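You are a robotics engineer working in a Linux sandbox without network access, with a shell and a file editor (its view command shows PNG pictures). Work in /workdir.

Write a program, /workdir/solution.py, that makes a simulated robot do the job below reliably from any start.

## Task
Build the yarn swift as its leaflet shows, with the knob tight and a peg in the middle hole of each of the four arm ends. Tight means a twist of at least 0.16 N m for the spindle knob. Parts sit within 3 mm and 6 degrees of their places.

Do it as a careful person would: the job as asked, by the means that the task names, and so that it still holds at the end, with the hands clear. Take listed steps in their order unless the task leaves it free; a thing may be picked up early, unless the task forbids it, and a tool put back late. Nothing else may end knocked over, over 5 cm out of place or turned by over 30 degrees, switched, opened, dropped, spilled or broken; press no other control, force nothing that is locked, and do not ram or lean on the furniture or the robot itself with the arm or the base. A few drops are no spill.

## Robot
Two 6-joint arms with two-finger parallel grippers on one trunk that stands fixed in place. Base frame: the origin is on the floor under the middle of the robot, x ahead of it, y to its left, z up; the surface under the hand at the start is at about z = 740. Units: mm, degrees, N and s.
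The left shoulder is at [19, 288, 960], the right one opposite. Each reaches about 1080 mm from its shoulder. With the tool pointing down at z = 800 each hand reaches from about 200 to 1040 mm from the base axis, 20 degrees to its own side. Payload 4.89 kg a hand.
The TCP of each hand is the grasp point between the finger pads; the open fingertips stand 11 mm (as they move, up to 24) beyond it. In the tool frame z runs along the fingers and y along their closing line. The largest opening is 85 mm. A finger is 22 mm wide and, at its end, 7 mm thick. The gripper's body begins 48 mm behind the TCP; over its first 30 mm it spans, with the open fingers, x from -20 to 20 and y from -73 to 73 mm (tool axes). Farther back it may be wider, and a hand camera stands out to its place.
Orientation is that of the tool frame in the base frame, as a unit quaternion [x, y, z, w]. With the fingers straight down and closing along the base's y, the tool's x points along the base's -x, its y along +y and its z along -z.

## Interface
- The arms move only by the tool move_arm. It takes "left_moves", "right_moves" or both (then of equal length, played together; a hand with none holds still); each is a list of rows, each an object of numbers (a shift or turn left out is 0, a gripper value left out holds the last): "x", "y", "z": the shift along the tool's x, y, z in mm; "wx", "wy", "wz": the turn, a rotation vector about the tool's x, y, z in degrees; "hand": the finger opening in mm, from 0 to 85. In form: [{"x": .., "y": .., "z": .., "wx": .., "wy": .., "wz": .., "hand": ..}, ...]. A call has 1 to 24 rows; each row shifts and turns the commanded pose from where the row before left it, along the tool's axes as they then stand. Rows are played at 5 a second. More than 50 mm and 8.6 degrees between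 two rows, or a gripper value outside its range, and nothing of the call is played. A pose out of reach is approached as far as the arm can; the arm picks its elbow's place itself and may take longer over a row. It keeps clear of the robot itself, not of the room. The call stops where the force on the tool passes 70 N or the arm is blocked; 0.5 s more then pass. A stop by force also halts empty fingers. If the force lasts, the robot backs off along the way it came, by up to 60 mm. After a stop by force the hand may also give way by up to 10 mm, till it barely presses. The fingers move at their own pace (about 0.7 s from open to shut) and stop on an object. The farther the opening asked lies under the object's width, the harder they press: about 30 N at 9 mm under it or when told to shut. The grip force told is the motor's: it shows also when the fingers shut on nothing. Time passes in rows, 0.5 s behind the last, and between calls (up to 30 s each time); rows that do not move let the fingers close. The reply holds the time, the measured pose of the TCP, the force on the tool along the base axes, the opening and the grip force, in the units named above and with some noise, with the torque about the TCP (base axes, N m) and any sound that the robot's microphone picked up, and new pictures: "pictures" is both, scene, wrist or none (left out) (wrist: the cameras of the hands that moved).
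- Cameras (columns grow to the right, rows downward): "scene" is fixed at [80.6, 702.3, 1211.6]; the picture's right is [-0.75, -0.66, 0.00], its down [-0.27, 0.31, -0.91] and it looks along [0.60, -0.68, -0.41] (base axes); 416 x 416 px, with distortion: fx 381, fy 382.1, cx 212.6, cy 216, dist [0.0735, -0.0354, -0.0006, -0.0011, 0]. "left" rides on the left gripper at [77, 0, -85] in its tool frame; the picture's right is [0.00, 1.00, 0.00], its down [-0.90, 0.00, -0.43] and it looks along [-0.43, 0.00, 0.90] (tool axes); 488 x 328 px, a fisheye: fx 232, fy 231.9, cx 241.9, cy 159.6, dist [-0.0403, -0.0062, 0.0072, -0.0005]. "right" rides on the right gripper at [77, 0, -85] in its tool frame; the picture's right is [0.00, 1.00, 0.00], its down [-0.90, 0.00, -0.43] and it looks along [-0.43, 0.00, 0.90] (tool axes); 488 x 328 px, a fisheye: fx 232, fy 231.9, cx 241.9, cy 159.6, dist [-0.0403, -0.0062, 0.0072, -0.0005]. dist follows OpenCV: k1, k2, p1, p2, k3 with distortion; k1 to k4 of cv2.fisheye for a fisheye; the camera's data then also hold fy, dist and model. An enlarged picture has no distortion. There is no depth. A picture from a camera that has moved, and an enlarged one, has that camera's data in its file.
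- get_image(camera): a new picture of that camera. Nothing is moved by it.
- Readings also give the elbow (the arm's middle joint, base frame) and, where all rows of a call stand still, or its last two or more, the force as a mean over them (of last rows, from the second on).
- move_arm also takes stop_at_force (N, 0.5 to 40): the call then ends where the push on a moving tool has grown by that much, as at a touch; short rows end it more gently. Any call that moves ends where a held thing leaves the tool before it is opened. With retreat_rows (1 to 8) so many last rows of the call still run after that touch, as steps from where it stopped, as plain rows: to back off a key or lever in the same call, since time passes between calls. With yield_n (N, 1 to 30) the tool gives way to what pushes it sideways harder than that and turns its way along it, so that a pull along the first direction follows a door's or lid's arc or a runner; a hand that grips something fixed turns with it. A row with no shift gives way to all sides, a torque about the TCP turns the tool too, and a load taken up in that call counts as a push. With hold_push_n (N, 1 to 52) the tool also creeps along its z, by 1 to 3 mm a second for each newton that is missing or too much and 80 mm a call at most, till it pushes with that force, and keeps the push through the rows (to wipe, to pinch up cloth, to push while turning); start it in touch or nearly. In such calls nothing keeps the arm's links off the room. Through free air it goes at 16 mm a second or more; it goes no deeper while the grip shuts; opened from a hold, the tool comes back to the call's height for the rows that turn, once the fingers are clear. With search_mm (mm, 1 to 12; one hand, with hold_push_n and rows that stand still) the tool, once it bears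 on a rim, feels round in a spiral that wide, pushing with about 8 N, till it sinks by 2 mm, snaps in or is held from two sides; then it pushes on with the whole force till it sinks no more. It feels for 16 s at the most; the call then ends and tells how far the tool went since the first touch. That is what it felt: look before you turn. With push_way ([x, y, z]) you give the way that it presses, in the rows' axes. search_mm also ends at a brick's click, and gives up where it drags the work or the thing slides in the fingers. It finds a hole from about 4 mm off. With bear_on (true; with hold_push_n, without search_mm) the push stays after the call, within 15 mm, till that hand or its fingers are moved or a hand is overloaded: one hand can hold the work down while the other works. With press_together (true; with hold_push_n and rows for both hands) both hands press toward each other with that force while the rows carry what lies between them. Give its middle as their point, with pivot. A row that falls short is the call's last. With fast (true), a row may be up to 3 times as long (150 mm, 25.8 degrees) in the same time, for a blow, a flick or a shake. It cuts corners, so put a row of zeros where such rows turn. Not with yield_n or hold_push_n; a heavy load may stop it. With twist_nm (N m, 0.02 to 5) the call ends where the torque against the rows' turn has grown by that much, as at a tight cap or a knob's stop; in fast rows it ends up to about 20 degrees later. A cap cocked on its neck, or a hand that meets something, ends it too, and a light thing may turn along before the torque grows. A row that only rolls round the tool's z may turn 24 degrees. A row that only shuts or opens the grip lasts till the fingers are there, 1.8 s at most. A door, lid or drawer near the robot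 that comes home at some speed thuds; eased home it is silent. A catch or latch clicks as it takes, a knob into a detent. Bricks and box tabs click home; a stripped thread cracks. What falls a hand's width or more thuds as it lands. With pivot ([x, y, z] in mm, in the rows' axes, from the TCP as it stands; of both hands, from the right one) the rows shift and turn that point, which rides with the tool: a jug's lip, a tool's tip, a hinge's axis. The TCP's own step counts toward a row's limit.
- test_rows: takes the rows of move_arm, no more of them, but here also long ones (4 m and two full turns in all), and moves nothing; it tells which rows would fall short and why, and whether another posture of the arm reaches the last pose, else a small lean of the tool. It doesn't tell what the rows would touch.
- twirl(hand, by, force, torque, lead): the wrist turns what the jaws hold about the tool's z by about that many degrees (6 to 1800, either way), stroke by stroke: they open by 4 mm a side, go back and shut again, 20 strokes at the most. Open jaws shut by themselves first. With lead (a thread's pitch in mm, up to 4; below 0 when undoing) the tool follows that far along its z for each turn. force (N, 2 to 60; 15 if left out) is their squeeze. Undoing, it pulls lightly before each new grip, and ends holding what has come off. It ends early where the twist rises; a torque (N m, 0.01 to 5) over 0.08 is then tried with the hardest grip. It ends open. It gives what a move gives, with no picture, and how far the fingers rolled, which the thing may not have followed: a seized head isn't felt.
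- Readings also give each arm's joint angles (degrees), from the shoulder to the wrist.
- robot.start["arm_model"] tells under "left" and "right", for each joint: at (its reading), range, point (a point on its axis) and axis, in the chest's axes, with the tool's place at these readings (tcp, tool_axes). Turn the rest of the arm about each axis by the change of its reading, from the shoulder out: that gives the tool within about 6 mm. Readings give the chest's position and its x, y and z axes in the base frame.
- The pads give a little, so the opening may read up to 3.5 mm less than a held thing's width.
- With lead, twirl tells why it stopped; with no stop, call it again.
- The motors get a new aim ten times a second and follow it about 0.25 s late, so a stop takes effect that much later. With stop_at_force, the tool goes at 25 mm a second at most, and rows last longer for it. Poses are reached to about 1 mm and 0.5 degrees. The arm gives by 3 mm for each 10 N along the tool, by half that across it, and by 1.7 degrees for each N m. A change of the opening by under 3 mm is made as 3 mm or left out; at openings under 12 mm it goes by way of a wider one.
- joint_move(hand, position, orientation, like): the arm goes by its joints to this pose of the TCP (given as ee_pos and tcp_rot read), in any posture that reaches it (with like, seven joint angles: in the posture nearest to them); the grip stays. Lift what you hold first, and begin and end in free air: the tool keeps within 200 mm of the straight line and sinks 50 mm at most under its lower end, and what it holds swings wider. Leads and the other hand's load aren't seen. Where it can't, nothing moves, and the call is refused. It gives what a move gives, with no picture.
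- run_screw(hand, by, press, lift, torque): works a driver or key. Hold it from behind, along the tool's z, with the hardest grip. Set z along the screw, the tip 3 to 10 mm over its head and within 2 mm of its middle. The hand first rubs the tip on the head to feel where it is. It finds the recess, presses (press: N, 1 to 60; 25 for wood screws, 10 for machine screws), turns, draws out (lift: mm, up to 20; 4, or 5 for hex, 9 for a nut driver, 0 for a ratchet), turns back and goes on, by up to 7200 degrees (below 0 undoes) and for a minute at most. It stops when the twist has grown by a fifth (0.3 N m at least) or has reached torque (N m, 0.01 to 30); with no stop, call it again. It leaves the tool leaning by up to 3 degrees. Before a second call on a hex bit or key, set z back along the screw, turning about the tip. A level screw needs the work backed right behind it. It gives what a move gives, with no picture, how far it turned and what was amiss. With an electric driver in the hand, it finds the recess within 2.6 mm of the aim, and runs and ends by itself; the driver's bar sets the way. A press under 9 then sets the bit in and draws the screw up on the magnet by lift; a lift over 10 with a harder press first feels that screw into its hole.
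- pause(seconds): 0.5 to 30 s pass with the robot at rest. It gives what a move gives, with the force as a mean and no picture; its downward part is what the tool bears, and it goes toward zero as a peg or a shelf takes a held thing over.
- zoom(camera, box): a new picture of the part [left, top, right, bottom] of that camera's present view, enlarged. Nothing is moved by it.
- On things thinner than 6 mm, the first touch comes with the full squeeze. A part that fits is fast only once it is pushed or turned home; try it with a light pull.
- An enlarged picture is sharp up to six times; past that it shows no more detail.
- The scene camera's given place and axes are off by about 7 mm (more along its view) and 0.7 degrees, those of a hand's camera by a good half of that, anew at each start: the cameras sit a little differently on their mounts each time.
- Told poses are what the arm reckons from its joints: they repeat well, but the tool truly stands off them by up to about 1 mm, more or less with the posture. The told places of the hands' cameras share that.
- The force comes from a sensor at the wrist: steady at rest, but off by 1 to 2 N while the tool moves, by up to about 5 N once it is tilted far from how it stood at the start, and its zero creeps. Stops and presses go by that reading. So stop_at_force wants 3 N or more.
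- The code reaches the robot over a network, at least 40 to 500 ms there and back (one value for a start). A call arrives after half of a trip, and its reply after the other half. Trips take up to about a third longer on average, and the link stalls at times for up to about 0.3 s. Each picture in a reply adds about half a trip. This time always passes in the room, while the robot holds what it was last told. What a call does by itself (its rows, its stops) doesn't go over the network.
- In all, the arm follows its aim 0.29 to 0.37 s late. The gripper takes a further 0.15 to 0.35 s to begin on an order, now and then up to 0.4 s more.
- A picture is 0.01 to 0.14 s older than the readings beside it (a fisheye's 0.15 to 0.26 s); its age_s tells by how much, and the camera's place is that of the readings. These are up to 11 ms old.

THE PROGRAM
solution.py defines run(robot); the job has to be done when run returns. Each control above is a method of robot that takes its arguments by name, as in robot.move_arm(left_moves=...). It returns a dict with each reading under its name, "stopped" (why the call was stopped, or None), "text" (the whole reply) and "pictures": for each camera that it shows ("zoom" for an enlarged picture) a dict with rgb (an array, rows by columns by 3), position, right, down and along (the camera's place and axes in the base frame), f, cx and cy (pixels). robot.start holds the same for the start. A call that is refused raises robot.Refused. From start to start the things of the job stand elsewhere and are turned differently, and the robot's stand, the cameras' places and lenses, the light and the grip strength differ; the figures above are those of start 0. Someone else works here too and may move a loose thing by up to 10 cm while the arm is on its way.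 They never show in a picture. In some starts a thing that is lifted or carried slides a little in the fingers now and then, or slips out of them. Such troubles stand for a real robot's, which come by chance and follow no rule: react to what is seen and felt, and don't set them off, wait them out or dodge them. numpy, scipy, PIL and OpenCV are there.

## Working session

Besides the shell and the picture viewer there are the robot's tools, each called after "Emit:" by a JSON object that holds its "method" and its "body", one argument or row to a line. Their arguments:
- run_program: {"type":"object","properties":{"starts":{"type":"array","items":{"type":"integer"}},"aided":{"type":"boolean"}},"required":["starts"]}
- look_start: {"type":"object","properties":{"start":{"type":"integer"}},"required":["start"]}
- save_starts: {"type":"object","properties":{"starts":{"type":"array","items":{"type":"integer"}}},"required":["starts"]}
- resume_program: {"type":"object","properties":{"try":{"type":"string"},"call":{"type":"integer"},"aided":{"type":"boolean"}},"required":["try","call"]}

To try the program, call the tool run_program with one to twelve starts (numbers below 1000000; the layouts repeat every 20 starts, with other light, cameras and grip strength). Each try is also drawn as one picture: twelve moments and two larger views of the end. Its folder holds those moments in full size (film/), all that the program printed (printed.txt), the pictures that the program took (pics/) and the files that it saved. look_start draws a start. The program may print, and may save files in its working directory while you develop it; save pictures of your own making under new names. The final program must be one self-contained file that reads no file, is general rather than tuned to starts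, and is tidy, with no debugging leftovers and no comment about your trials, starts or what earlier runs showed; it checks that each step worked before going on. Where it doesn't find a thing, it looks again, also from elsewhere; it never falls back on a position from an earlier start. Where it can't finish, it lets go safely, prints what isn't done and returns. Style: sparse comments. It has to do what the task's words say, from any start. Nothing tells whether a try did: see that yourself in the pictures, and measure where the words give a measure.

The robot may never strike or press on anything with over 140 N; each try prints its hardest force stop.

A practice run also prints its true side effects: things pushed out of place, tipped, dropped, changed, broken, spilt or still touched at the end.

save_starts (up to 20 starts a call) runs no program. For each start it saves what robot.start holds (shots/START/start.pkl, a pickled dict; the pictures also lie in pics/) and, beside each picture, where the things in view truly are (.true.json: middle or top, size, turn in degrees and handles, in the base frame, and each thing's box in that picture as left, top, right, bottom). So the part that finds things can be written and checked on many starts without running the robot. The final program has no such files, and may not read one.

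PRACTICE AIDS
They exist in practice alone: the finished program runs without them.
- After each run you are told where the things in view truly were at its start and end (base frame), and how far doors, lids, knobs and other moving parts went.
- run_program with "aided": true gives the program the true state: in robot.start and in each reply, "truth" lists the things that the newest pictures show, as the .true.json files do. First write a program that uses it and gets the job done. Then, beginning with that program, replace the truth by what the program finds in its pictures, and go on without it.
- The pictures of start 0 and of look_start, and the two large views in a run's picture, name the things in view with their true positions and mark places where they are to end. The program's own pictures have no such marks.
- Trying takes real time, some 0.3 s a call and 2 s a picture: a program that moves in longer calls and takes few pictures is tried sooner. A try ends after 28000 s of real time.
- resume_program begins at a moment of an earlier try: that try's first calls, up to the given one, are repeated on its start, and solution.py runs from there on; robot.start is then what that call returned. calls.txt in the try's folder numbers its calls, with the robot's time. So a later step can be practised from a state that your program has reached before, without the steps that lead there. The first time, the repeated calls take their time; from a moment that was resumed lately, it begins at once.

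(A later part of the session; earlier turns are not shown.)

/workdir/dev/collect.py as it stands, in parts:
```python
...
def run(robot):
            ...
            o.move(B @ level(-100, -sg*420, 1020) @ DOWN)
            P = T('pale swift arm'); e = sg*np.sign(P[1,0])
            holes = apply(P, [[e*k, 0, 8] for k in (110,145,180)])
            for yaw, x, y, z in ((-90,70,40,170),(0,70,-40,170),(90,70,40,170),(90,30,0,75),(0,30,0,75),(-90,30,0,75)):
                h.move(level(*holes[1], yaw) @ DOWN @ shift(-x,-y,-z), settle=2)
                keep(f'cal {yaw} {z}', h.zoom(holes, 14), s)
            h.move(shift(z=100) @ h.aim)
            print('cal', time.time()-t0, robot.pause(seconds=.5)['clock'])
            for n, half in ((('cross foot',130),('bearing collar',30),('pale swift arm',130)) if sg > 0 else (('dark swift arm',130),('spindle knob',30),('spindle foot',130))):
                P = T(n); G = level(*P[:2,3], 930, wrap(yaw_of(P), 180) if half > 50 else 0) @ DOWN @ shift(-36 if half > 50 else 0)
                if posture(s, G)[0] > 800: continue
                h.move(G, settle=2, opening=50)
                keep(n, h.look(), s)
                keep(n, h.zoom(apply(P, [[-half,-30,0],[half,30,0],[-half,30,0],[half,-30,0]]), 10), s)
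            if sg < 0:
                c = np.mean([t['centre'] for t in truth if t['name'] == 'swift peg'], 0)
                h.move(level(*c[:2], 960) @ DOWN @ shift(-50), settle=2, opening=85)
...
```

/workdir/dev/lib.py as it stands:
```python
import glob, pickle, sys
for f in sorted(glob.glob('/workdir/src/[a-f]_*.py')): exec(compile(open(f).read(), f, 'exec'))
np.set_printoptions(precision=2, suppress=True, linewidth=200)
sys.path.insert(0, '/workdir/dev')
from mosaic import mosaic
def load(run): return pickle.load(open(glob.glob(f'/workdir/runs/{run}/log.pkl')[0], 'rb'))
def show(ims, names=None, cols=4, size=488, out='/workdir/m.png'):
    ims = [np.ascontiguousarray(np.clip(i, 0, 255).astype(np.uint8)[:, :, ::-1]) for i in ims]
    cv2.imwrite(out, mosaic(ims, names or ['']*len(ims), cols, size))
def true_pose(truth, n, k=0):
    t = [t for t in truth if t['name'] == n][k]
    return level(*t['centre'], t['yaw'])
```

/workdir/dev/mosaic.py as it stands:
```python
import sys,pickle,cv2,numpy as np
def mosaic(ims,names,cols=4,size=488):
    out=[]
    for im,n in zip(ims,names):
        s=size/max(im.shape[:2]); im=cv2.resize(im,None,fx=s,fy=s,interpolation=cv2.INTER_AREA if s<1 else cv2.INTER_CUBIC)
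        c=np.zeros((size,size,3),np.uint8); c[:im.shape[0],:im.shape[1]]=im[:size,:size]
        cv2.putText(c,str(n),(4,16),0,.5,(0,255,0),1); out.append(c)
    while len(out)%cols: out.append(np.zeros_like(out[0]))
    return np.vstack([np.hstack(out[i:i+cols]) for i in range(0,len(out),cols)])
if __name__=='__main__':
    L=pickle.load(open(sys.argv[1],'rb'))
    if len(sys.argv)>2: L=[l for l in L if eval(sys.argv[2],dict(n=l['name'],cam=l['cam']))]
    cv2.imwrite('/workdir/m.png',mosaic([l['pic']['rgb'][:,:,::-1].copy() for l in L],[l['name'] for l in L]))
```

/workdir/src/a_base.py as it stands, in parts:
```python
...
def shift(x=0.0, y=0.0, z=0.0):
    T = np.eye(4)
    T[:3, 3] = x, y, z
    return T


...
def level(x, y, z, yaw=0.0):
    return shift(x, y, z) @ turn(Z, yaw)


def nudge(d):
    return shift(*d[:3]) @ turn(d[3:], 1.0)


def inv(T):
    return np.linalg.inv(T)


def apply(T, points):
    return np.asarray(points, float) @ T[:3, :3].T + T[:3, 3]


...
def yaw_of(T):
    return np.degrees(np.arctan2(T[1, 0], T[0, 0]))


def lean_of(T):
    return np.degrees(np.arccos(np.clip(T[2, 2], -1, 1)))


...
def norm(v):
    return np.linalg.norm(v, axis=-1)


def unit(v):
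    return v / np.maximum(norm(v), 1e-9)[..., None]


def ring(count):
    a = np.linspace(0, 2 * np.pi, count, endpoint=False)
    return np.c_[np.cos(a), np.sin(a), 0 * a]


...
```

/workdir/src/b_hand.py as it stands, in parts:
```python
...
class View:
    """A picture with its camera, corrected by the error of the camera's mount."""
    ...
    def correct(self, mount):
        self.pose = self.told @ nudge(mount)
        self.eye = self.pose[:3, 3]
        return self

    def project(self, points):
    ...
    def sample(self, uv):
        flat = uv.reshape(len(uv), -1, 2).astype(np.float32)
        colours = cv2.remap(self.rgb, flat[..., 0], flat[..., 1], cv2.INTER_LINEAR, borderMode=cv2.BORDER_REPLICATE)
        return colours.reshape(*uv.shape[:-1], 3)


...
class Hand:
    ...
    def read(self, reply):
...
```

View /workdir/m.png

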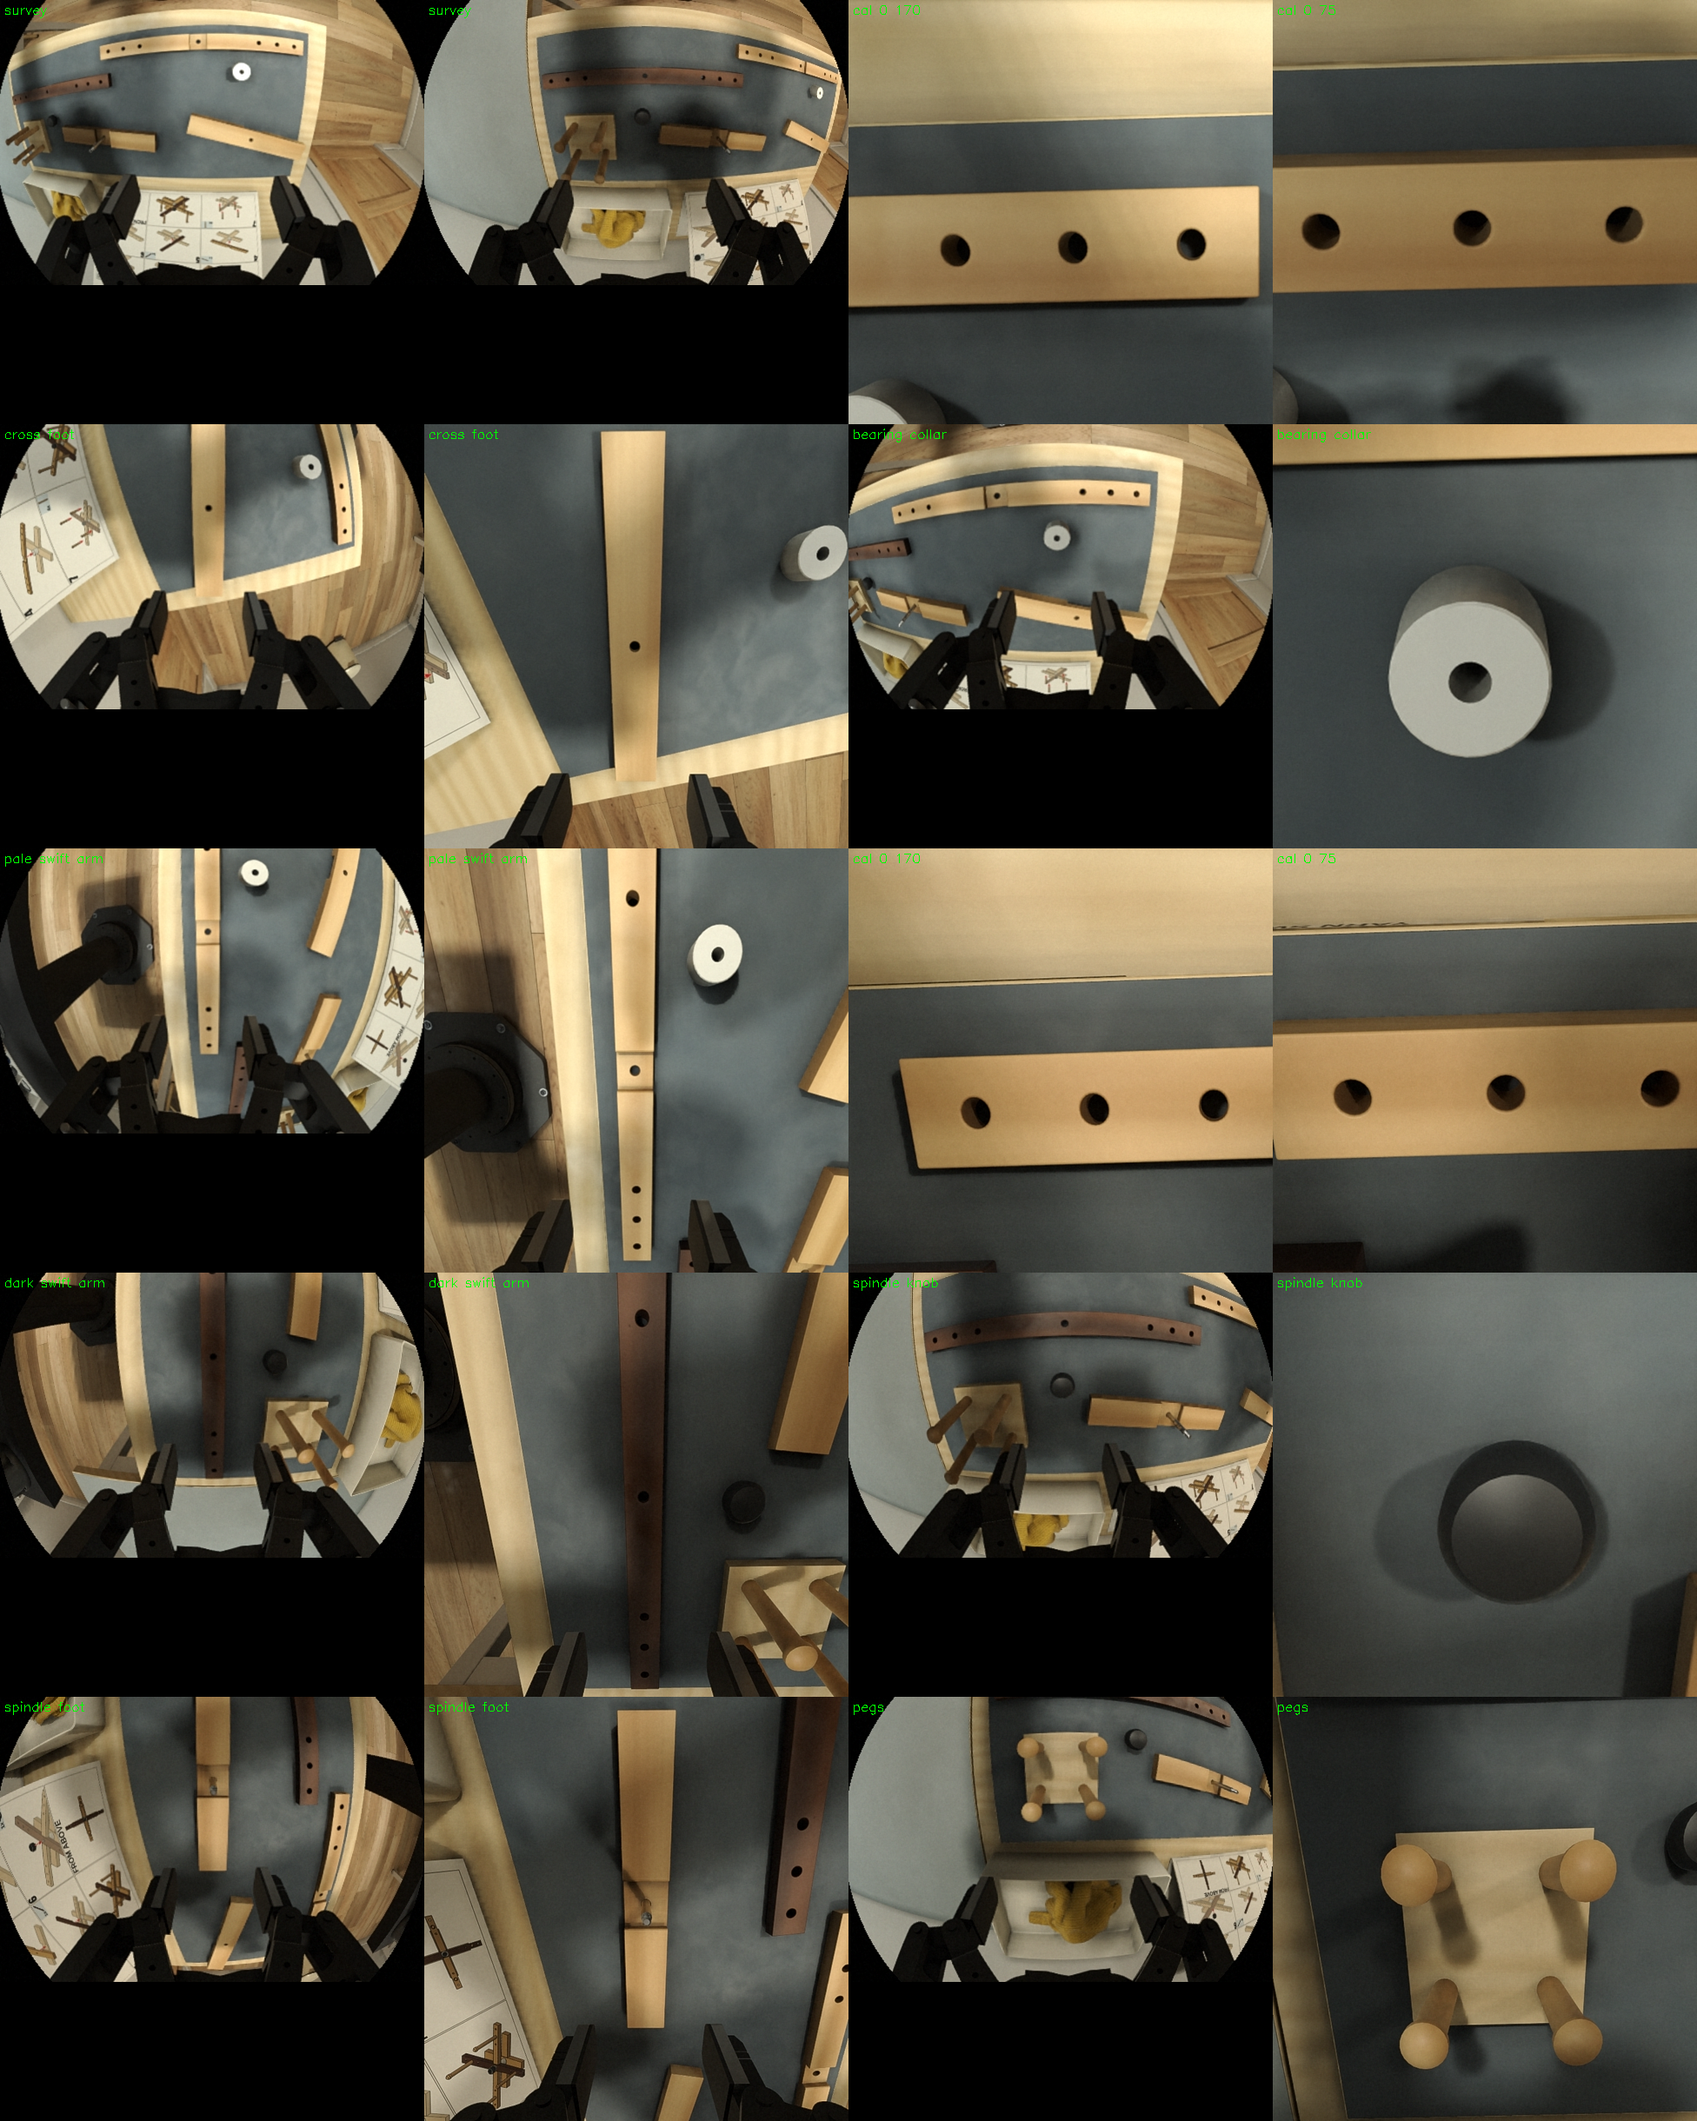

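```bash
cd /workdir; cat > src/c_shapes.py <<'EOF'


# ---------------------------------------------------------------- shapes (origin at the bottom middle, x along a bar)

def stroke(a, b, piece=16.0):
    """A straight edge, cut into pieces of five points."""
    count = int(np.ceil(norm(np.subtract(b, a)) / piece))
    along = (np.arange(count)[:, None] + np.linspace(0.15, 0.85, 5)) / count
    return a + along[..., None] * np.subtract(b, a)


def circle(x, y, z, radius):
    count = 12 if radius < 10 else 20
    return ring(5 * count).reshape(count, 5, 3) * radius + [x, y, z]


class Shape:
    """Solids for clearance and sight lines, and edges to look for in pictures."""

    def __init__(self, solids, edges=(), profile=()):
        self.solids = np.array(solids, float)
        self.edges, self.profile = list(edges), profile

    def gap(self, points):
        middle, half, corner = self.solids[:, :3], self.solids[:, 3:6], self.solids[:, 6]
        q = np.abs(points[..., None, :] - middle) - half
        flat = q[..., :2] + corner[:, None]
        side = norm(np.maximum(flat, 0)) + np.minimum(flat.max(-1), 0) - corner
        return (np.hypot(np.maximum(side, 0), np.maximum(q[..., 2], 0))
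                + np.minimum(np.maximum(side, q[..., 2]), 0)).min(-1)

    def outline(self, eye):
        edges = list(self.edges)
        toward = unit(eye * [1, 1, 0])
        for (r0, z0), (r1, z1) in zip(self.profile, self.profile[1:]):
            cos = (r0 + (r1 - r0) * (eye[2] - z0) / (z1 - z0 + 1e-9)) / max(norm(eye[:2]), 1e-9)
            for sign in (-1, 1) if abs(cos) < 0.9 and z1 - z0 > 3 else ():
                d = cos * toward + sign * np.sqrt(1 - cos**2) * np.cross(Z, toward)
                edges.append(stroke(r0 * d + z0 * Z, r1 * d + z1 * Z, 8.0))
        return np.concatenate(edges)

    def surface(self, spacing=10.0):
        points = []
        for *middle, hx, hy, hz, corner in self.solids:
            x, y, z = (np.linspace(-h, h, int(2 * h / spacing) + 2) for h in (hx, hy, hz))
            rim = ring(8)[:, :2] * corner if corner else [*product(x, (-hy, hy)), *product((-hx, hx), y)]
            points += [np.add(middle, (*p, h)) for p in rim for h in z]
        return np.array(points)


def block(x0, x1, y0, y1, z0, z1):
    return [(x0 + x1) / 2, (y0 + y1) / 2, (z0 + z1) / 2, (x1 - x0) / 2, (y1 - y0) / 2, (z1 - z0) / 2, 0]


def rod(radius, z0, z1):
    return [0, 0, (z0 + z1) / 2, radius, radius, (z1 - z0) / 2, radius]


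def prism(section, width):
    """Edges of a body with this section in x and z."""
    edges = []
    for (x0, z0), (x1, z1) in zip(section, section[1:] + section[:1]):
        edges.append(stroke((x0, -width / 2, z0), (x0, width / 2, z0)))
        edges += [stroke((x0, y, z0), (x1, y, z1)) for y in (-width / 2, width / 2) if z0 == z1]
    return edges


def bar(length, width, height, notch_up, holes, more=()):
    a, b, mid = length / 2, width / 2, height / 2
    flat, cut = (0, height) if notch_up else (height, 0)
    n = b + 0.2
    section = [(-a, flat), (a, flat), (a, cut), (n, cut), (n, mid), (-n, mid), (-n, cut), (-a, cut)]
    solids = [block(-a, -n, -b, b, 0, height), block(n, a, -b, b, 0, height), block(-a, a, -b, b, *sorted((flat, mid)))]
    rims = [circle(x, 0, mid if notch_up and x == 0 else height, HOLE) for x in holes]
    return Shape(solids + list(more), prism(section, width) + rims)


def turned(profile, rims):
    solids = [rod(min(r0, r1), z0, z1) for (r0, z0), (r1, z1) in zip(profile, profile[1:]) if z1 > z0]
    return Shape(solids, [circle(0, 0, z, r) for r, z in rims], profile)


HOLE = 4.25
ARM_HOLES = (-180, -145, -110, 0, 110, 145, 180)
SHAPES = {
    'spindle foot': bar(260, 40, 18, True, (), [rod(4, 9, 78)]),
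    'cross foot': bar(260, 40, 18, False, (0,)),
    'collar': turned([(16, 0), (16, 30)], [(16, 0), (16, 30), (HOLE, 30)]),
    'pale arm': bar(400, 30, 16, True, ARM_HOLES),
    'dark arm': bar(400, 30, 16, False, ARM_HOLES),
    'knob': turned([(10, 0), (10, 6), (16, 6), (16, 21), (13, 26)], [(16, 6), (16, 21), (13, 26)]),
    'peg': turned([(4, 0), (4, 14), (8, 14), (8, 100), (9.5, 104), (9.5, 115)], [(4, 0), (8, 14), (9.5, 115)]),
    'stand': Shape([block(-50, 50, -50, 50, 0, 16)], prism([(-50, 0), (50, 0), (50, 16), (-50, 16)], 100)),
}


class Thing:
    def __init__(self, kind, pose, shape=None):
        self.kind, self.pose, self.shape = kind, pose, shape or SHAPES[kind]

    def at(self, pose):
        return Thing(self.kind, pose, self.shape)

    def gap(self, points):
        return self.shape.gap(apply(inv(self.pose), points))


def gripper(opening):
    """The hand with its camera, in the tool frame."""
    w = opening / 2
    tip = 24 - 13 * (opening / 85)**3
    solids = [block(-20, 20, -62 - opening / 8, 62 + opening / 8, -78, -48), block(-45, 45, -45, 45, -240, -78),
              block(45, 100, -20, 20, -115, -68)]
    for sign in (-1, 1):
        solids += [block(-11, 11, *sorted((sign * w, sign * (w + 11))), tip - 30, tip),
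                   block(-15, 15, *sorted((sign * w, sign * (w + 26))), tip - 48, tip - 30),
                   block(-19, 19, *sorted((sign * (w + 2), sign * (w / 2 + 50))), -48, tip - 48)]
    return Shape(solids)
EOF
cat > src/d_fit.py <<'EOF'


# ---------------------------------------------------------------- fitting a shape to pictures

def hidden(view, points, things):
    rays = unit(view.eye - points)[:, None] * np.r_[1.5:20:1.5, 20:260:5][:, None]
    ahead = norm(rays) < norm(view.eye - points)[:, None] - 35
    covered = np.zeros(len(points), bool)
    for thing in things:
        covered |= ((thing.gap(points[:, None] + rays) < -0.15) & ahead).any(1)
    return covered


def edge_responses(view, thing, others, spread):
    """For each visible piece of edge: the contrast across it, and how it moves in the picture with the pose."""
    local = thing.shape.outline(apply(inv(thing.pose), view.eye))
    points = apply(thing.pose, local)
    uv = view.project(points)
    inside = ((uv > 3) & (uv < np.subtract(view.rgb.shape[1::-1], 4))).all((1, 2)) & (norm(uv[:, 4] - uv[:, 0]) > 1)
    inside[inside] = ~hidden(view, points[inside, 2], [thing, *others])
    local, uv = local[inside], uv[inside]
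    if not len(uv):
        return np.zeros((0, 2 * SCAN + 1)), np.zeros((0, 6)), np.zeros(0), uv[:, 2]
    across = unit(np.gradient(uv, axis=1))[..., ::-1] * [1, -1]
    motion = np.stack([((view.project(apply(thing.pose @ nudge(0.1 * d), local[:, 2])) - uv[:, 2]) * across[:, 2]).sum(1)
                       for d in np.eye(6)], 1) / 0.1
    step = max(0.25, np.percentile(np.abs(motion) @ spread, 90) / SCAN)
    offsets = np.arange(-SCAN, SCAN + 1) * step
    scan = uv[:, :, None] + across[:, :, None] * offsets[:, None]
    colours = view.sample(scan).mean(1)
    blur = max(0.9 / step, 0.8)
    slope = gaussian_filter1d(colours, blur, axis=1, order=1) - gaussian_filter1d(colours, 4 * blur, axis=1, order=1)
    brightness = gaussian_filter1d(colours.mean(2), 6 * blur, axis=1) + 12
    scale = view.picture['f'] / norm(apply(thing.pose, local[:, 2]) - view.eye)
    return norm(slope) * blur / brightness, motion / step, step / scale, uv[:, 2]


SCAN = 48


def rough_step(response, motion, spread):
    """The change of pose, within the spread, that lays most edges on contrast."""
    random = np.random.default_rng(0)
    tries = random.uniform(-1, 1, (6000, 6)) * spread
    for scale in (0.08, 0.04, 0.015, 0.005):
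        merit = gaussian_filter1d(response**2 / (response**2 + 0.08**2), 0.6 + 25 * scale, axis=1)
        index = np.clip(np.rint(tries @ motion.T).astype(int) + SCAN, 0, 2 * SCAN)
        score = merit[np.arange(len(merit)), index].mean(1) - 0.004 * ((tries / (spread + 1e-9))**2).sum(1)
        best = tries[np.argsort(-score)[:100]]
        tries = best.repeat(30, 0) + random.normal(0, scale, (3000, 6)) * spread
    return best[0]


def fine_step(response, motion, pitch, spread, moved):
    """Least squares on the nearest contrast peaks. Also tells which pieces of edge were found."""
    offsets = np.arange(-SCAN, SCAN + 1)
    peaks = (response >= np.roll(response, 1, 1)) & (response > np.roll(response, -1, 1)) & (np.abs(offsets) < 20)
    index = np.argmax(peaks * np.sqrt(response) / (1 + (offsets / 8)**2), 1)
    a, b, c = (response[np.arange(len(index)), index + k] for k in (-1, 0, 1))
    found = offsets[index] + np.clip((a - c) / (2 * (a - 2 * b + c) - 1e-12), -1, 1)
    trust = b**2 / (b**2 + 0.04**2)
    change = np.zeros(6)
    for width in (6, 4, 3, 2):
        weight = trust / (1 + ((found - motion @ change) / width)**2)**2 / 9
        stiffness = 4 / (spread + 1e-6)**2
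        change = np.linalg.solve(motion.T * weight @ motion + np.diag(stiffness), motion.T * weight @ found - stiffness * moved)
    return change, (np.abs(found - motion @ change) < np.maximum(4.5, 0.45 / pitch)) & (b > 0.018)


def fit(thing, views, spread, others=(), least=8):
    """The thing moved so that its edges match the pictures, and the share of its edges found there.

    spread: how far it may be off, along and about its own axes.
    """
    spread = np.array(spread, float)
    moved = np.zeros(6)
    for reach in (1, 0.25, 0, 0):
        parts = [edge_responses(view, thing, others, spread * reach) for view in views]
        response, motion, pitch, _ = (np.concatenate(p) for p in zip(*parts))
        if len(response) < least:
            return thing, 0.0
        if reach:
            change = rough_step(response, motion, spread * reach)
        else:
            change, matched = fine_step(response, motion, pitch, spread, moved)
        moved += change
        thing = thing.at(thing.pose @ nudge(change))
    return thing, matched.mean()
EOF
cat >> dev/lib.py <<'EOF'
def draw(view, things, others=(), up=1):
    im = cv2.resize(view.rgb, None, fx=up, fy=up, interpolation=cv2.INTER_CUBIC) if up != 1 else view.rgb.copy()
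    im = 255*(np.clip(im, 0, 255)/255)**.75
    for t in things:
        P = apply(t.pose, t.shape.outline(apply(inv(t.pose), view.eye)))
        ok = ~hidden(view, P[:,2], [t, *others])
        for u, v in view.project(P[ok][:, ::2].reshape(-1,3)):
            u, v = int(round((u+.5)*up-.5)), int(round((v+.5)*up-.5))
            if 0 <= v < im.shape[0] and 0 <= u < im.shape[1]: im[v, u] = (0,255,0)
    return im
NAMES = {'spindle foot':'spindle foot','cross foot':'cross foot','bearing collar':'collar','pale swift arm':'pale arm','dark swift arm':'dark arm','spindle knob':'knob','swift peg':'peg'}
def true_things(truth):
    return [Thing(NAMES[t['name']], level(*t['centre'][:2], t['foot_top_z'][0], t['yaw'])) for t in truth if t['name'] in NAMES]
def say(T): return np.r_[T[:3,3], yaw_of(T), lean_of(T)]
EOF
cat > /tmp/t.py <<'EOF'
exec(open('/workdir/dev/lib.py').read())
import time
MOUNT = {}
for run in sorted(glob.glob('/workdir/runs/022_*')):
    L = pickle.load(open(run+'/log.pkl','rb')); truth = L[0]['truth']
    arm = [t for t in true_things(truth) if t.kind == 'pale arm'][0]
    for side, sg in (('left',1),('right',-1)):
        e = sg*np.sign(arm.pose[1,0]); obs = []; qs = []
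        for l in L:
            if l['name'].startswith('cal') and l['side'] == side:
                v = View(l['pic'])
                t, q = fit(arm, [v], (12,12,6,0,0,2)); qs.append(q)
                for j, k in enumerate((110,145,180)):
                    hole = Thing('hole', t.pose @ shift(e*k,0,16), Shape([block(-9,9,-9,9,-9,0)], [circle(0,0,0,HOLE)]))
                    hh, q = fit(hole, [v], (1,1,8,0,0,0))
                    obs.append((v, j, v.project(hh.pose[:3,3]), hh.pose[:3,3].copy()))
        def res(p):
            T = arm.pose @ nudge([*p[6:9],0,0,p[9]])
            return np.concatenate([(v.correct(p[:6]).project(apply(T, [e*(145+(j-1)*p[10]),0,16]))-uv)*norm(w-v.eye)/v.picture['f'] for v,j,uv,w in obs])
        f = least_squares(res, [0]*10+[35], loss='soft_l1', f_scale=.1)
        sc = np.mean([norm(w-v.correct(f.x[:6]*0).eye)/norm(apply(arm.pose @ nudge([*f.x[6:9],0,0,f.x[9]]), [e*(145+(j-1)*35),0,16])-v.correct(f.x[:6]).eye) for v,j,uv,w in obs])
        print(run[-8:], side[0], f.x, 'rms %.3f max %.2f'%(f.fun.std(), abs(f.fun).max()), 'q', np.min(qs).round(2), 'r %.2f'%(HOLE/sc))
        MOUNT[run.split('/')[-1], side] = f.x[:6]
pickle.dump(MOUNT, open('/workdir/dev/mount.pkl','wb'))
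EOF
time python3 /tmp/t.py
```

```text
2_start1 l [  2.29   9.97 -15.77   0.3    0.2    0.26  -0.36  -1.32  16.67  -0.6   35.05] rms 0.041 max 0.12 q 1.0 r 4.27
2_start1 r [  -3.93  -63.27  139.55    0.2     0.19    0.33   -0.13    0.3  -145.1    -0.39   34.82] rms 0.056 max 0.17 q 0.82 r 4.21
_start10 l [  4.11 -36.85  70.99  -0.06  -0.38  -0.24   0.27  -1.   -81.05   0.37  34.99] rms 0.034 max 0.09 q 0.95 r 4.25
_start10 r [ -3.44 -18.47  33.29   0.15  -0.04   0.11  -0.69  -1.16 -33.58   0.62  34.92] rms 0.062 max 0.18 q 1.0 r 4.25
_start12 l [ -3.97 -32.32  64.27   0.12   0.59  -0.41  -0.12   2.62 -77.03   0.55  35.08] rms 0.047 max 0.12 q 1.0 r 4.26
_start12 r [   0.39  -65.29  149.68    0.89    0.57    0.2    -0.45   -0.76 -166.65    0.2    34.84] rms 0.072 max 0.32 q 0.98 r 4.22
_start16 l [   2.89  -65.22  137.82   -0.31    0.56   -0.27    0.05   -0.74 -151.69    0.05   35.  ] rms 0.078 max 0.27 q 0.93 r 4.26
_start16 r [   0.46  -64.47  140.05    0.19    0.16   -0.41    0.56   -1.07 -149.45    0.25   34.93] rms 0.085 max 0.30 q 1.0 r 4.24
2_start3 l [  -3.29  -75.42  150.02   -0.28   -0.21    0.29   -0.26   -0.37 -175.32   -0.15   35.37] rms 0.039 max 0.10 q 1.0 r 4.30
2_start3 r [  -0.5   -60.43  144.03    0.27   -0.09   -0.04    0.27    2.03 -153.01   -0.38   34.86] rms 0.065 max 0.20 q 0.98 r 4.22
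2_start5 l [ -3.43 -22.09  43.09   0.12   0.29   0.32  -0.02  -0.39 -48.46   0.04  35.12] rms 0.038 max 0.11 q 1.0 r 4.26
2_start5 r [  -2.9   -59.86  134.35    0.06    0.42    0.45   -0.88    1.31 -141.01   -0.32   34.82] rms 0.061 max 0.18 q 0.98 r 4.22
2_start6 l [   1.72  -62.5   143.87    0.91    0.89   -0.33   -0.27    1.57 -156.26    0.49   34.68] rms 0.059 max 0.21 q 0.98 r 4.21
2_start6 r [ -1.4   -6.72  12.68   0.2   -0.7    0.51  -0.21  -0.58 -17.87  -0.02  34.9 ] rms 0.072 max 0.13 q 0.98 r 4.24
2_start9 l [ -2.47 -11.62  25.45   0.45   0.04  -0.05   0.04  -0.11 -27.04  -0.39  34.76] rms 0.090 max 0.27 q 1.0 r 4.23
2_start9 r [   1.12  -60.33  136.58    0.2     0.06   -0.06   -0.71   -0.78 -145.37   -0.08   34.96] rms 0.029 max 0.08 q 1.0 r 4.24
real	0m14.606s
user	0m22.349s
sys	0m0.225s
```

```bash
cd /workdir; sed -i 's/nudge(\[\*p\[6:9\],0,0,p\[9\]\])/nudge([*p[6:8],0,0,0,p[8]])/; s/\*p\[10\])/*35)/; s/\[0\]\*10+\[35\]/[0]*9/; s/nudge(\[\*f.x\[6:9\],0,0,f.x\[9\]\])/nudge([*f.x[6:8],0,0,0,f.x[8]])/' /tmp/t.py; python3 /tmp/t.py
cat > /tmp/t2.py <<'EOF'
exec(open('/workdir/dev/lib.py').read())
MOUNT = pickle.load(open('/workdir/dev/mount.pkl','rb'))
ims=[]; names=[]
rng = np.random.default_rng(1)
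for run in sorted(glob.glob('/workdir/runs/022_*')):
    L = pickle.load(open(run+'/log.pkl','rb')); things = true_things(L[0]['truth']); out = ''
    for l in L:
        if l['name'] in NAMES and l['cam']=='zoom':
            t = [t for t in things if t.kind == NAMES[l['name']]][0]; others = [o for o in things if o is not t]
            v = View(l['pic'], MOUNT[run.split('/')[-1], l['side']]); others.append(Thing('hand', l['tool'], gripper(50)))
            sp = np.array([10,10,0,0,0,4 if t.kind not in ('knob','collar') else 0])
            R = [fit(t.at(t.pose @ nudge(rng.uniform(-.8,.8,6)*sp)), [v], sp, others) for k in range(3)]
            d = np.array([say(inv(t.pose) @ r[0].pose)[[0,1,3]] for r in R])
            print(run[-8:], t.kind.ljust(13), d[0], 'spread', np.ptp(d,axis=0), 'q', np.round([r[1] for r in R],2))
            if run.endswith(('10','start5')): ims.append(draw(v, [R[0][0]], others)); names.append(t.kind)
show(ims, names)
EOF
python3 /tmp/t2.py
```

```text
2_start1 l [ 2.19  2.84 -0.53  0.32  0.25  0.24 -0.35 -1.21 -0.57] rms 0.051 max 0.14 q 1.0 r 4.26
2_start1 r [-3.08 -1.64  6.77 -0.08 -0.06  0.34 -0.27  0.5  -0.43] rms 0.111 max 0.34 q 0.82 r 4.24
_start10 l [ 4.84 -2.11 -2.31 -0.11 -0.58 -0.17  0.31 -1.29  0.23] rms 0.088 max 0.21 q 0.95 r 4.25
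_start10 r [-2.96 -4.18  2.6   0.1  -0.2   0.19 -0.72 -0.91  0.48] rms 0.084 max 0.20 q 1.0 r 4.25
_start12 l [-2.84  0.9  -5.26  0.19  0.16 -0.08 -0.1   1.18  0.07] rms 0.103 max 0.26 q 1.0 r 4.26
_start12 r [ 0.54  5.05 -2.52  0.39  0.46  0.16 -0.29 -0.78  0.22] rms 0.131 max 0.33 q 0.98 r 4.24
_start16 l [ 4.44  0.54  1.56 -0.15  0.15 -0.23  0.03 -0.81 -0.13] rms 0.125 max 0.34 q 0.93 r 4.25
_start16 r [ 1.47 -0.9   4.7  -0.   -0.12 -0.21  0.36 -0.34 -0.01] rms 0.165 max 0.47 q 1.0 r 4.25
2_start3 l [-4.19 -0.31 -6.15 -0.15  0.09  0.12 -0.49  0.08  0.1 ] rms 0.166 max 0.50 q 1.0 r 4.26
2_start3 r [-0.04  5.1   4.46  0.08 -0.19 -0.19  0.67  1.5  -0.3 ] rms 0.140 max 0.31 q 0.98 r 4.24
2_start5 l [-3.19 -1.24 -0.06  0.18  0.21  0.39  0.02 -0.67 -0.06] rms 0.066 max 0.20 q 1.0 r 4.25
2_start5 r [-2.26  0.05  5.24 -0.22  0.25  0.23 -0.63  0.88 -0.18] rms 0.114 max 0.25 q 0.98 r 4.25
2_start6 l [ 3.31  3.45  0.34  0.43  0.32 -0.03 -0.4   0.37  0.09] rms 0.127 max 0.37 q 0.98 r 4.25
2_start6 r [-1.23  0.75 -3.87  0.12 -0.75  0.53 -0.23 -0.49 -0.05] rms 0.090 max 0.20 q 0.98 r 4.24
2_start9 l [-2.06 -0.44 -0.24  0.25 -0.09 -0.06  0.03 -0.15 -0.41] rms 0.129 max 0.37 q 1.0 r 4.25
2_start9 r [ 1.68  1.25  4.61 -0.02 -0.21  0.19 -0.72 -0.15 -0.4 ] rms 0.114 max 0.39 q 1.0 r 4.24
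2_start1 cross foot    [ 0.3  -0.77 -0.05] spread [0.02 0.   0.  ] q [1. 1. 1.]
2_start1 collar        [ 0.94 -0.85  0.  ] spread [0. 0. 0.] q [1. 1. 1.]
2_start1 pale arm      [-0.93 -0.9  -0.57] spread [0. 0. 0.] q [1. 1. 1.]
2_start1 dark arm      [-0.41  0.18 -0.41] spread [0. 0. 0.] q [1.   0.99 1.  ]
2_start1 knob          [0.27 0.31 0.  ] spread [0. 0. 0.] q [0.85 0.85 0.85]
_start10 cross foot    [ 0.35 -0.1  -0.11] spread [0.06 0.   0.  ] q [0.98 0.98 0.98]
_start10 collar        [-0.07  0.72  0.  ] spread [0. 0. 0.] q [1. 1. 1.]
_start10 pale arm      [ 0.01 -0.71  0.21] spread [0.01 0.   0.  ] q [0.99 0.99 0.99]
_start10 dark arm      [-1.72 -0.43  0.52] spread [0.01 0.01 0.01] q [0.98 0.97 0.97]
_start10 knob          [-1.32 -0.3   0.  ] spread [0.02 0.01 0.  ] q [0.83 0.83 0.83]
_start10 spindle foot  [-0.04  0.05 -0.22] spread [0.03 0.   0.  ] q [1.   0.98 1.  ]
_start12 cross foot    [0.24 0.49 0.19] spread [0.02 0.01 0.01] q [1. 1. 1.]
_start12 collar        [ 0.34  1.07 -0.  ] spread [0. 0. 0.] q [1. 1. 1.]
_start12 pale arm      [0.13 1.06 0.07] spread [0.01 0.   0.  ] q [0.98 0.98 0.98]
_start12 dark arm      [-0.49 -1.29  0.24] spread [0.01 0.   0.  ] q [0.97 0.98 0.97]
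_start12 knob          [ 1.15 -1.03  0.  ] spread [0. 0. 0.] q [0.87 0.87 0.87]
_start16 cross foot    [-2.12 -0.59  0.05] spread [2.09 0.01 0.01] q [0.84 0.84 1.  ]
_start16 collar        [ 0.44 -0.59 -0.  ] spread [0. 0. 0.] q [1. 1. 1.]
_start16 pale arm      [-0.25 -0.9  -0.14] spread [0.01 0.   0.  ] q [0.98 0.98 0.98]
_start16 dark arm      [ 0.02 -0.2   0.03] spread [0. 0. 0.] q [0.97 0.97 0.97]
_start16 knob          [-0.25 -0.7  -0.  ] spread [0.01 0.01 0.  ] q [0.83 0.85 0.85]
_start16 spindle foot  [-0.41 -1.   -0.3 ] spread [0.04 0.   0.01] q [0.96 0.96 0.96]
2_start3 cross foot    [ 0.4  -0.09 -0.07] spread [0.01 0.01 0.01] q [1. 1. 1.]
2_start3 collar        [-0.69 -0.07 -0.  ] spread [0. 0. 0.] q [1. 1. 1.]
2_start3 pale arm      [-0.68  0.    0.13] spread [0.01 0.   0.  ] q [0.98 0.98 0.98]
2_start3 dark arm      [0.8  1.11 0.09] spread [0. 0. 0.] q [0.99 0.99 0.99]
2_start3 knob          [-0.9  0.3  0. ] spread [0. 0. 0.] q [0.89 0.89 0.89]
2_start3 spindle foot  [-0.39 -1.35 -0.18] spread [0.09 0.   0.01] q [0.93 0.93 0.93]
2_start5 cross foot    [-0.05 -0.69 -0.05] spread [0.17 0.01 0.01] q [1. 1. 1.]
2_start5 collar        [ 0.13  0.5  -0.  ] spread [0. 0. 0.] q [1. 1. 1.]
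2_start5 pale arm      [-0.36 -0.8  -0.06] spread [0.01 0.   0.  ] q [0.98 0.98 0.98]
2_start5 dark arm      [-0.78  0.38 -0.19] spread [0.01 0.01 0.  ] q [0.94 0.95 0.95]
2_start5 knob          [0.08 0.45 0.  ] spread [0. 0. 0.] q [0.83 0.83 0.83]
2_start6 cross foot    [-0.24 -0.42  0.35] spread [0.02 0.01 0.01] q [0.98 0.98 0.98]
2_start6 collar        [-0.56  0.53  0.  ] spread [0. 0. 0.] q [1. 1. 1.]
2_start6 pale arm      [-0.65  0.12  0.06] spread [0. 0. 0.] q [1. 1. 1.]
2_start6 dark arm      [-0.24 -0.34 -0.  ] spread [0.01 0.   0.  ] q [0.99 0.99 0.99]
2_start6 knob          [-0.13 -0.46  0.  ] spread [0. 0. 0.] q [0.85 0.85 0.85]
2_start6 spindle foot  [ 0.25 -0.32 -0.12] spread [0.02 0.   0.01] q [0.94 0.94 0.94]
2_start9 cross foot    [-0.36  0.71  0.51] spread [0.01 0.   0.  ] q [1. 1. 1.]
2_start9 collar        [-0.06 -0.94  0.  ] spread [0. 0. 0.] q [1. 1. 1.]
2_start9 pale arm      [ 0.01 -0.34 -0.38] spread [0.01 0.   0.  ] q [0.99 0.99 0.99]
2_start9 dark arm      [-1.33  0.12 -0.4 ] spread [0.01 0.   0.01] q [0.98 0.98 0.98]
2_start9 knob          [ 0.17 -0.87  0.  ] spread [0. 0. 0.] q [0.81 0.81 0.81]
```

View /workdir/m.png

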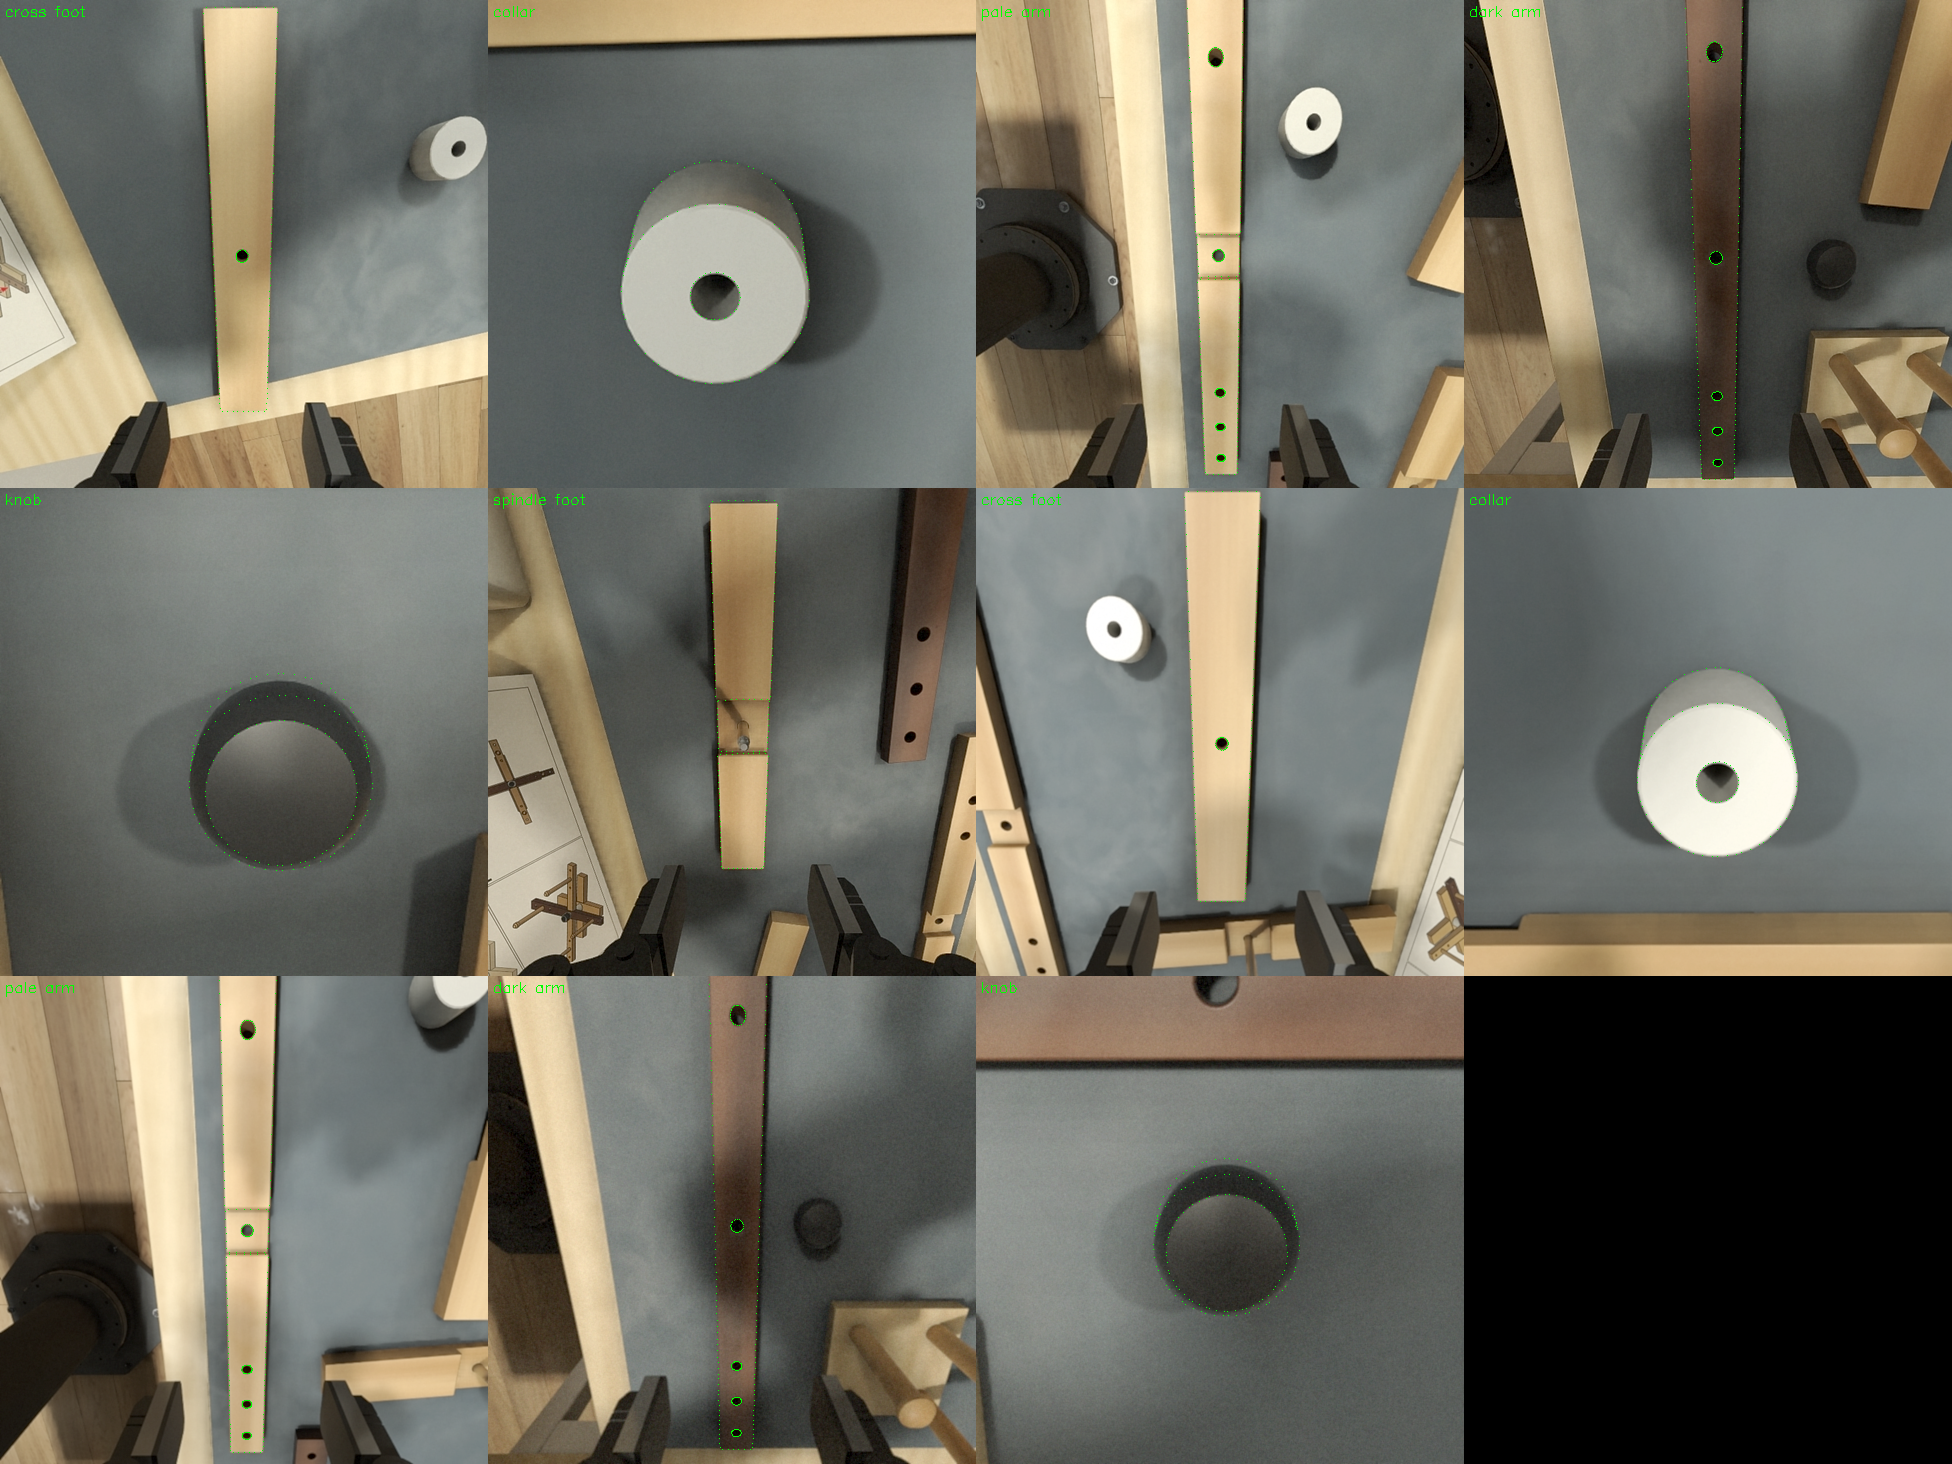

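```bash
cd /workdir; cat > /tmp/t3.py <<'EOF'
exec(open('/workdir/dev/lib.py').read())
L = load('017_start0')
def rect(v, c, w, h, res):
    a = unit(np.cross(v.eye-c, Z)*[1,1,0]); a = -a
    i, j = np.meshgrid(np.arange(-w, w, res), np.arange(h, -h, -res))
    im = v.sample(v.project(c + i[...,None]*a + j[...,None]*Z))
    im = 255*(im/255)**.6
    for k in range(-w//5*5, w, 5): im[:8 if k%10 else 16, max(0,int((k+w)/res))] = (0,255,0)
    for k in range(-h//5*5+5, h+1, 5): im[min(len(im)-1,int((h-k)/res)), :8 if k%10 else 16] = (0,255,0)
    print(np.degrees(np.arcsin(unit(v.eye-c)[2])))
    return im
S = [l for l in L if l['cam']=='zoom' and l['side'] is None]
print([l['name'] for l in S])
v = View(S[1]['pic'])
def at(v,u,w,near):
    d = v.pose[:3,:3] @ [(u-v.picture['cx'])/v.picture['f'], (w-v.picture['cy'])/v.picture['f'], 1]; d = unit(d)
    return v.eye + d*((near-v.eye)@d)
k = 416/483
ims = [rect(v, at(v,(718-483)*k,(1810-1449)*k,np.array([662,17,830.])), 25, 25, 50/600), rect(v, at(v,(786-483)*k,(1625-1449)*k,np.array([738,-105,830.])), 25, 25, 50/600)]
v = View(S[0]['pic'])
ims.append(rect(v, at(v,(1112-966)*k,(1010-966)*k,np.array([751,-212,850.])), 25, 25, 50/600))
L = load('018_start0'); v = View(L[0]['pic'])
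M = pickle.load(open('/workdir/dev/mount.pkl','rb'))
L = load('022_start10'); l = [l for l in L if l['name']=='pegs'][1]; v = View(l['pic'], M['022_start10','right'])
th = true_things(L[0]['truth']); pegs = [t for t in th if t.kind=='peg']
c = np.mean([p.pose[:3,3] for p in pegs],0)
st = Thing('stand', level(*c[:2], 751, 1)); st, q = fit(st, [v], (5,5,3,0,0,3), pegs); print('stand', say(st.pose), q)
out = []
for p in pegs:
    p, q = fit(p, [v], (3,3,0,2,2,0), [st]); out.append(p); print(say(inv(st.pose)@p.pose), q)
show(ims+[draw(v, out+[st], [st], 2)], cols=2, size=800)
EOF
python3 /tmp/t3.py
```

```text
['peg up', 'over hole']
22.281026636398767
19.39750472580514
17.018007799025522
stand [ 716.53 -299.48  750.88    1.52    0.  ] 1.0
[-29.95  32.14   2.11 -90.52   1.34] 0.7941176470588235
[-30.   -31.9    2.13 -90.52   0.93] 0.8235294117647058
[ 30.73  29.69   2.09 -90.52   0.95] 0.6666666666666666
[ 30.27 -30.77   2.11 -90.52   0.9 ] 0.6904761904761905
```

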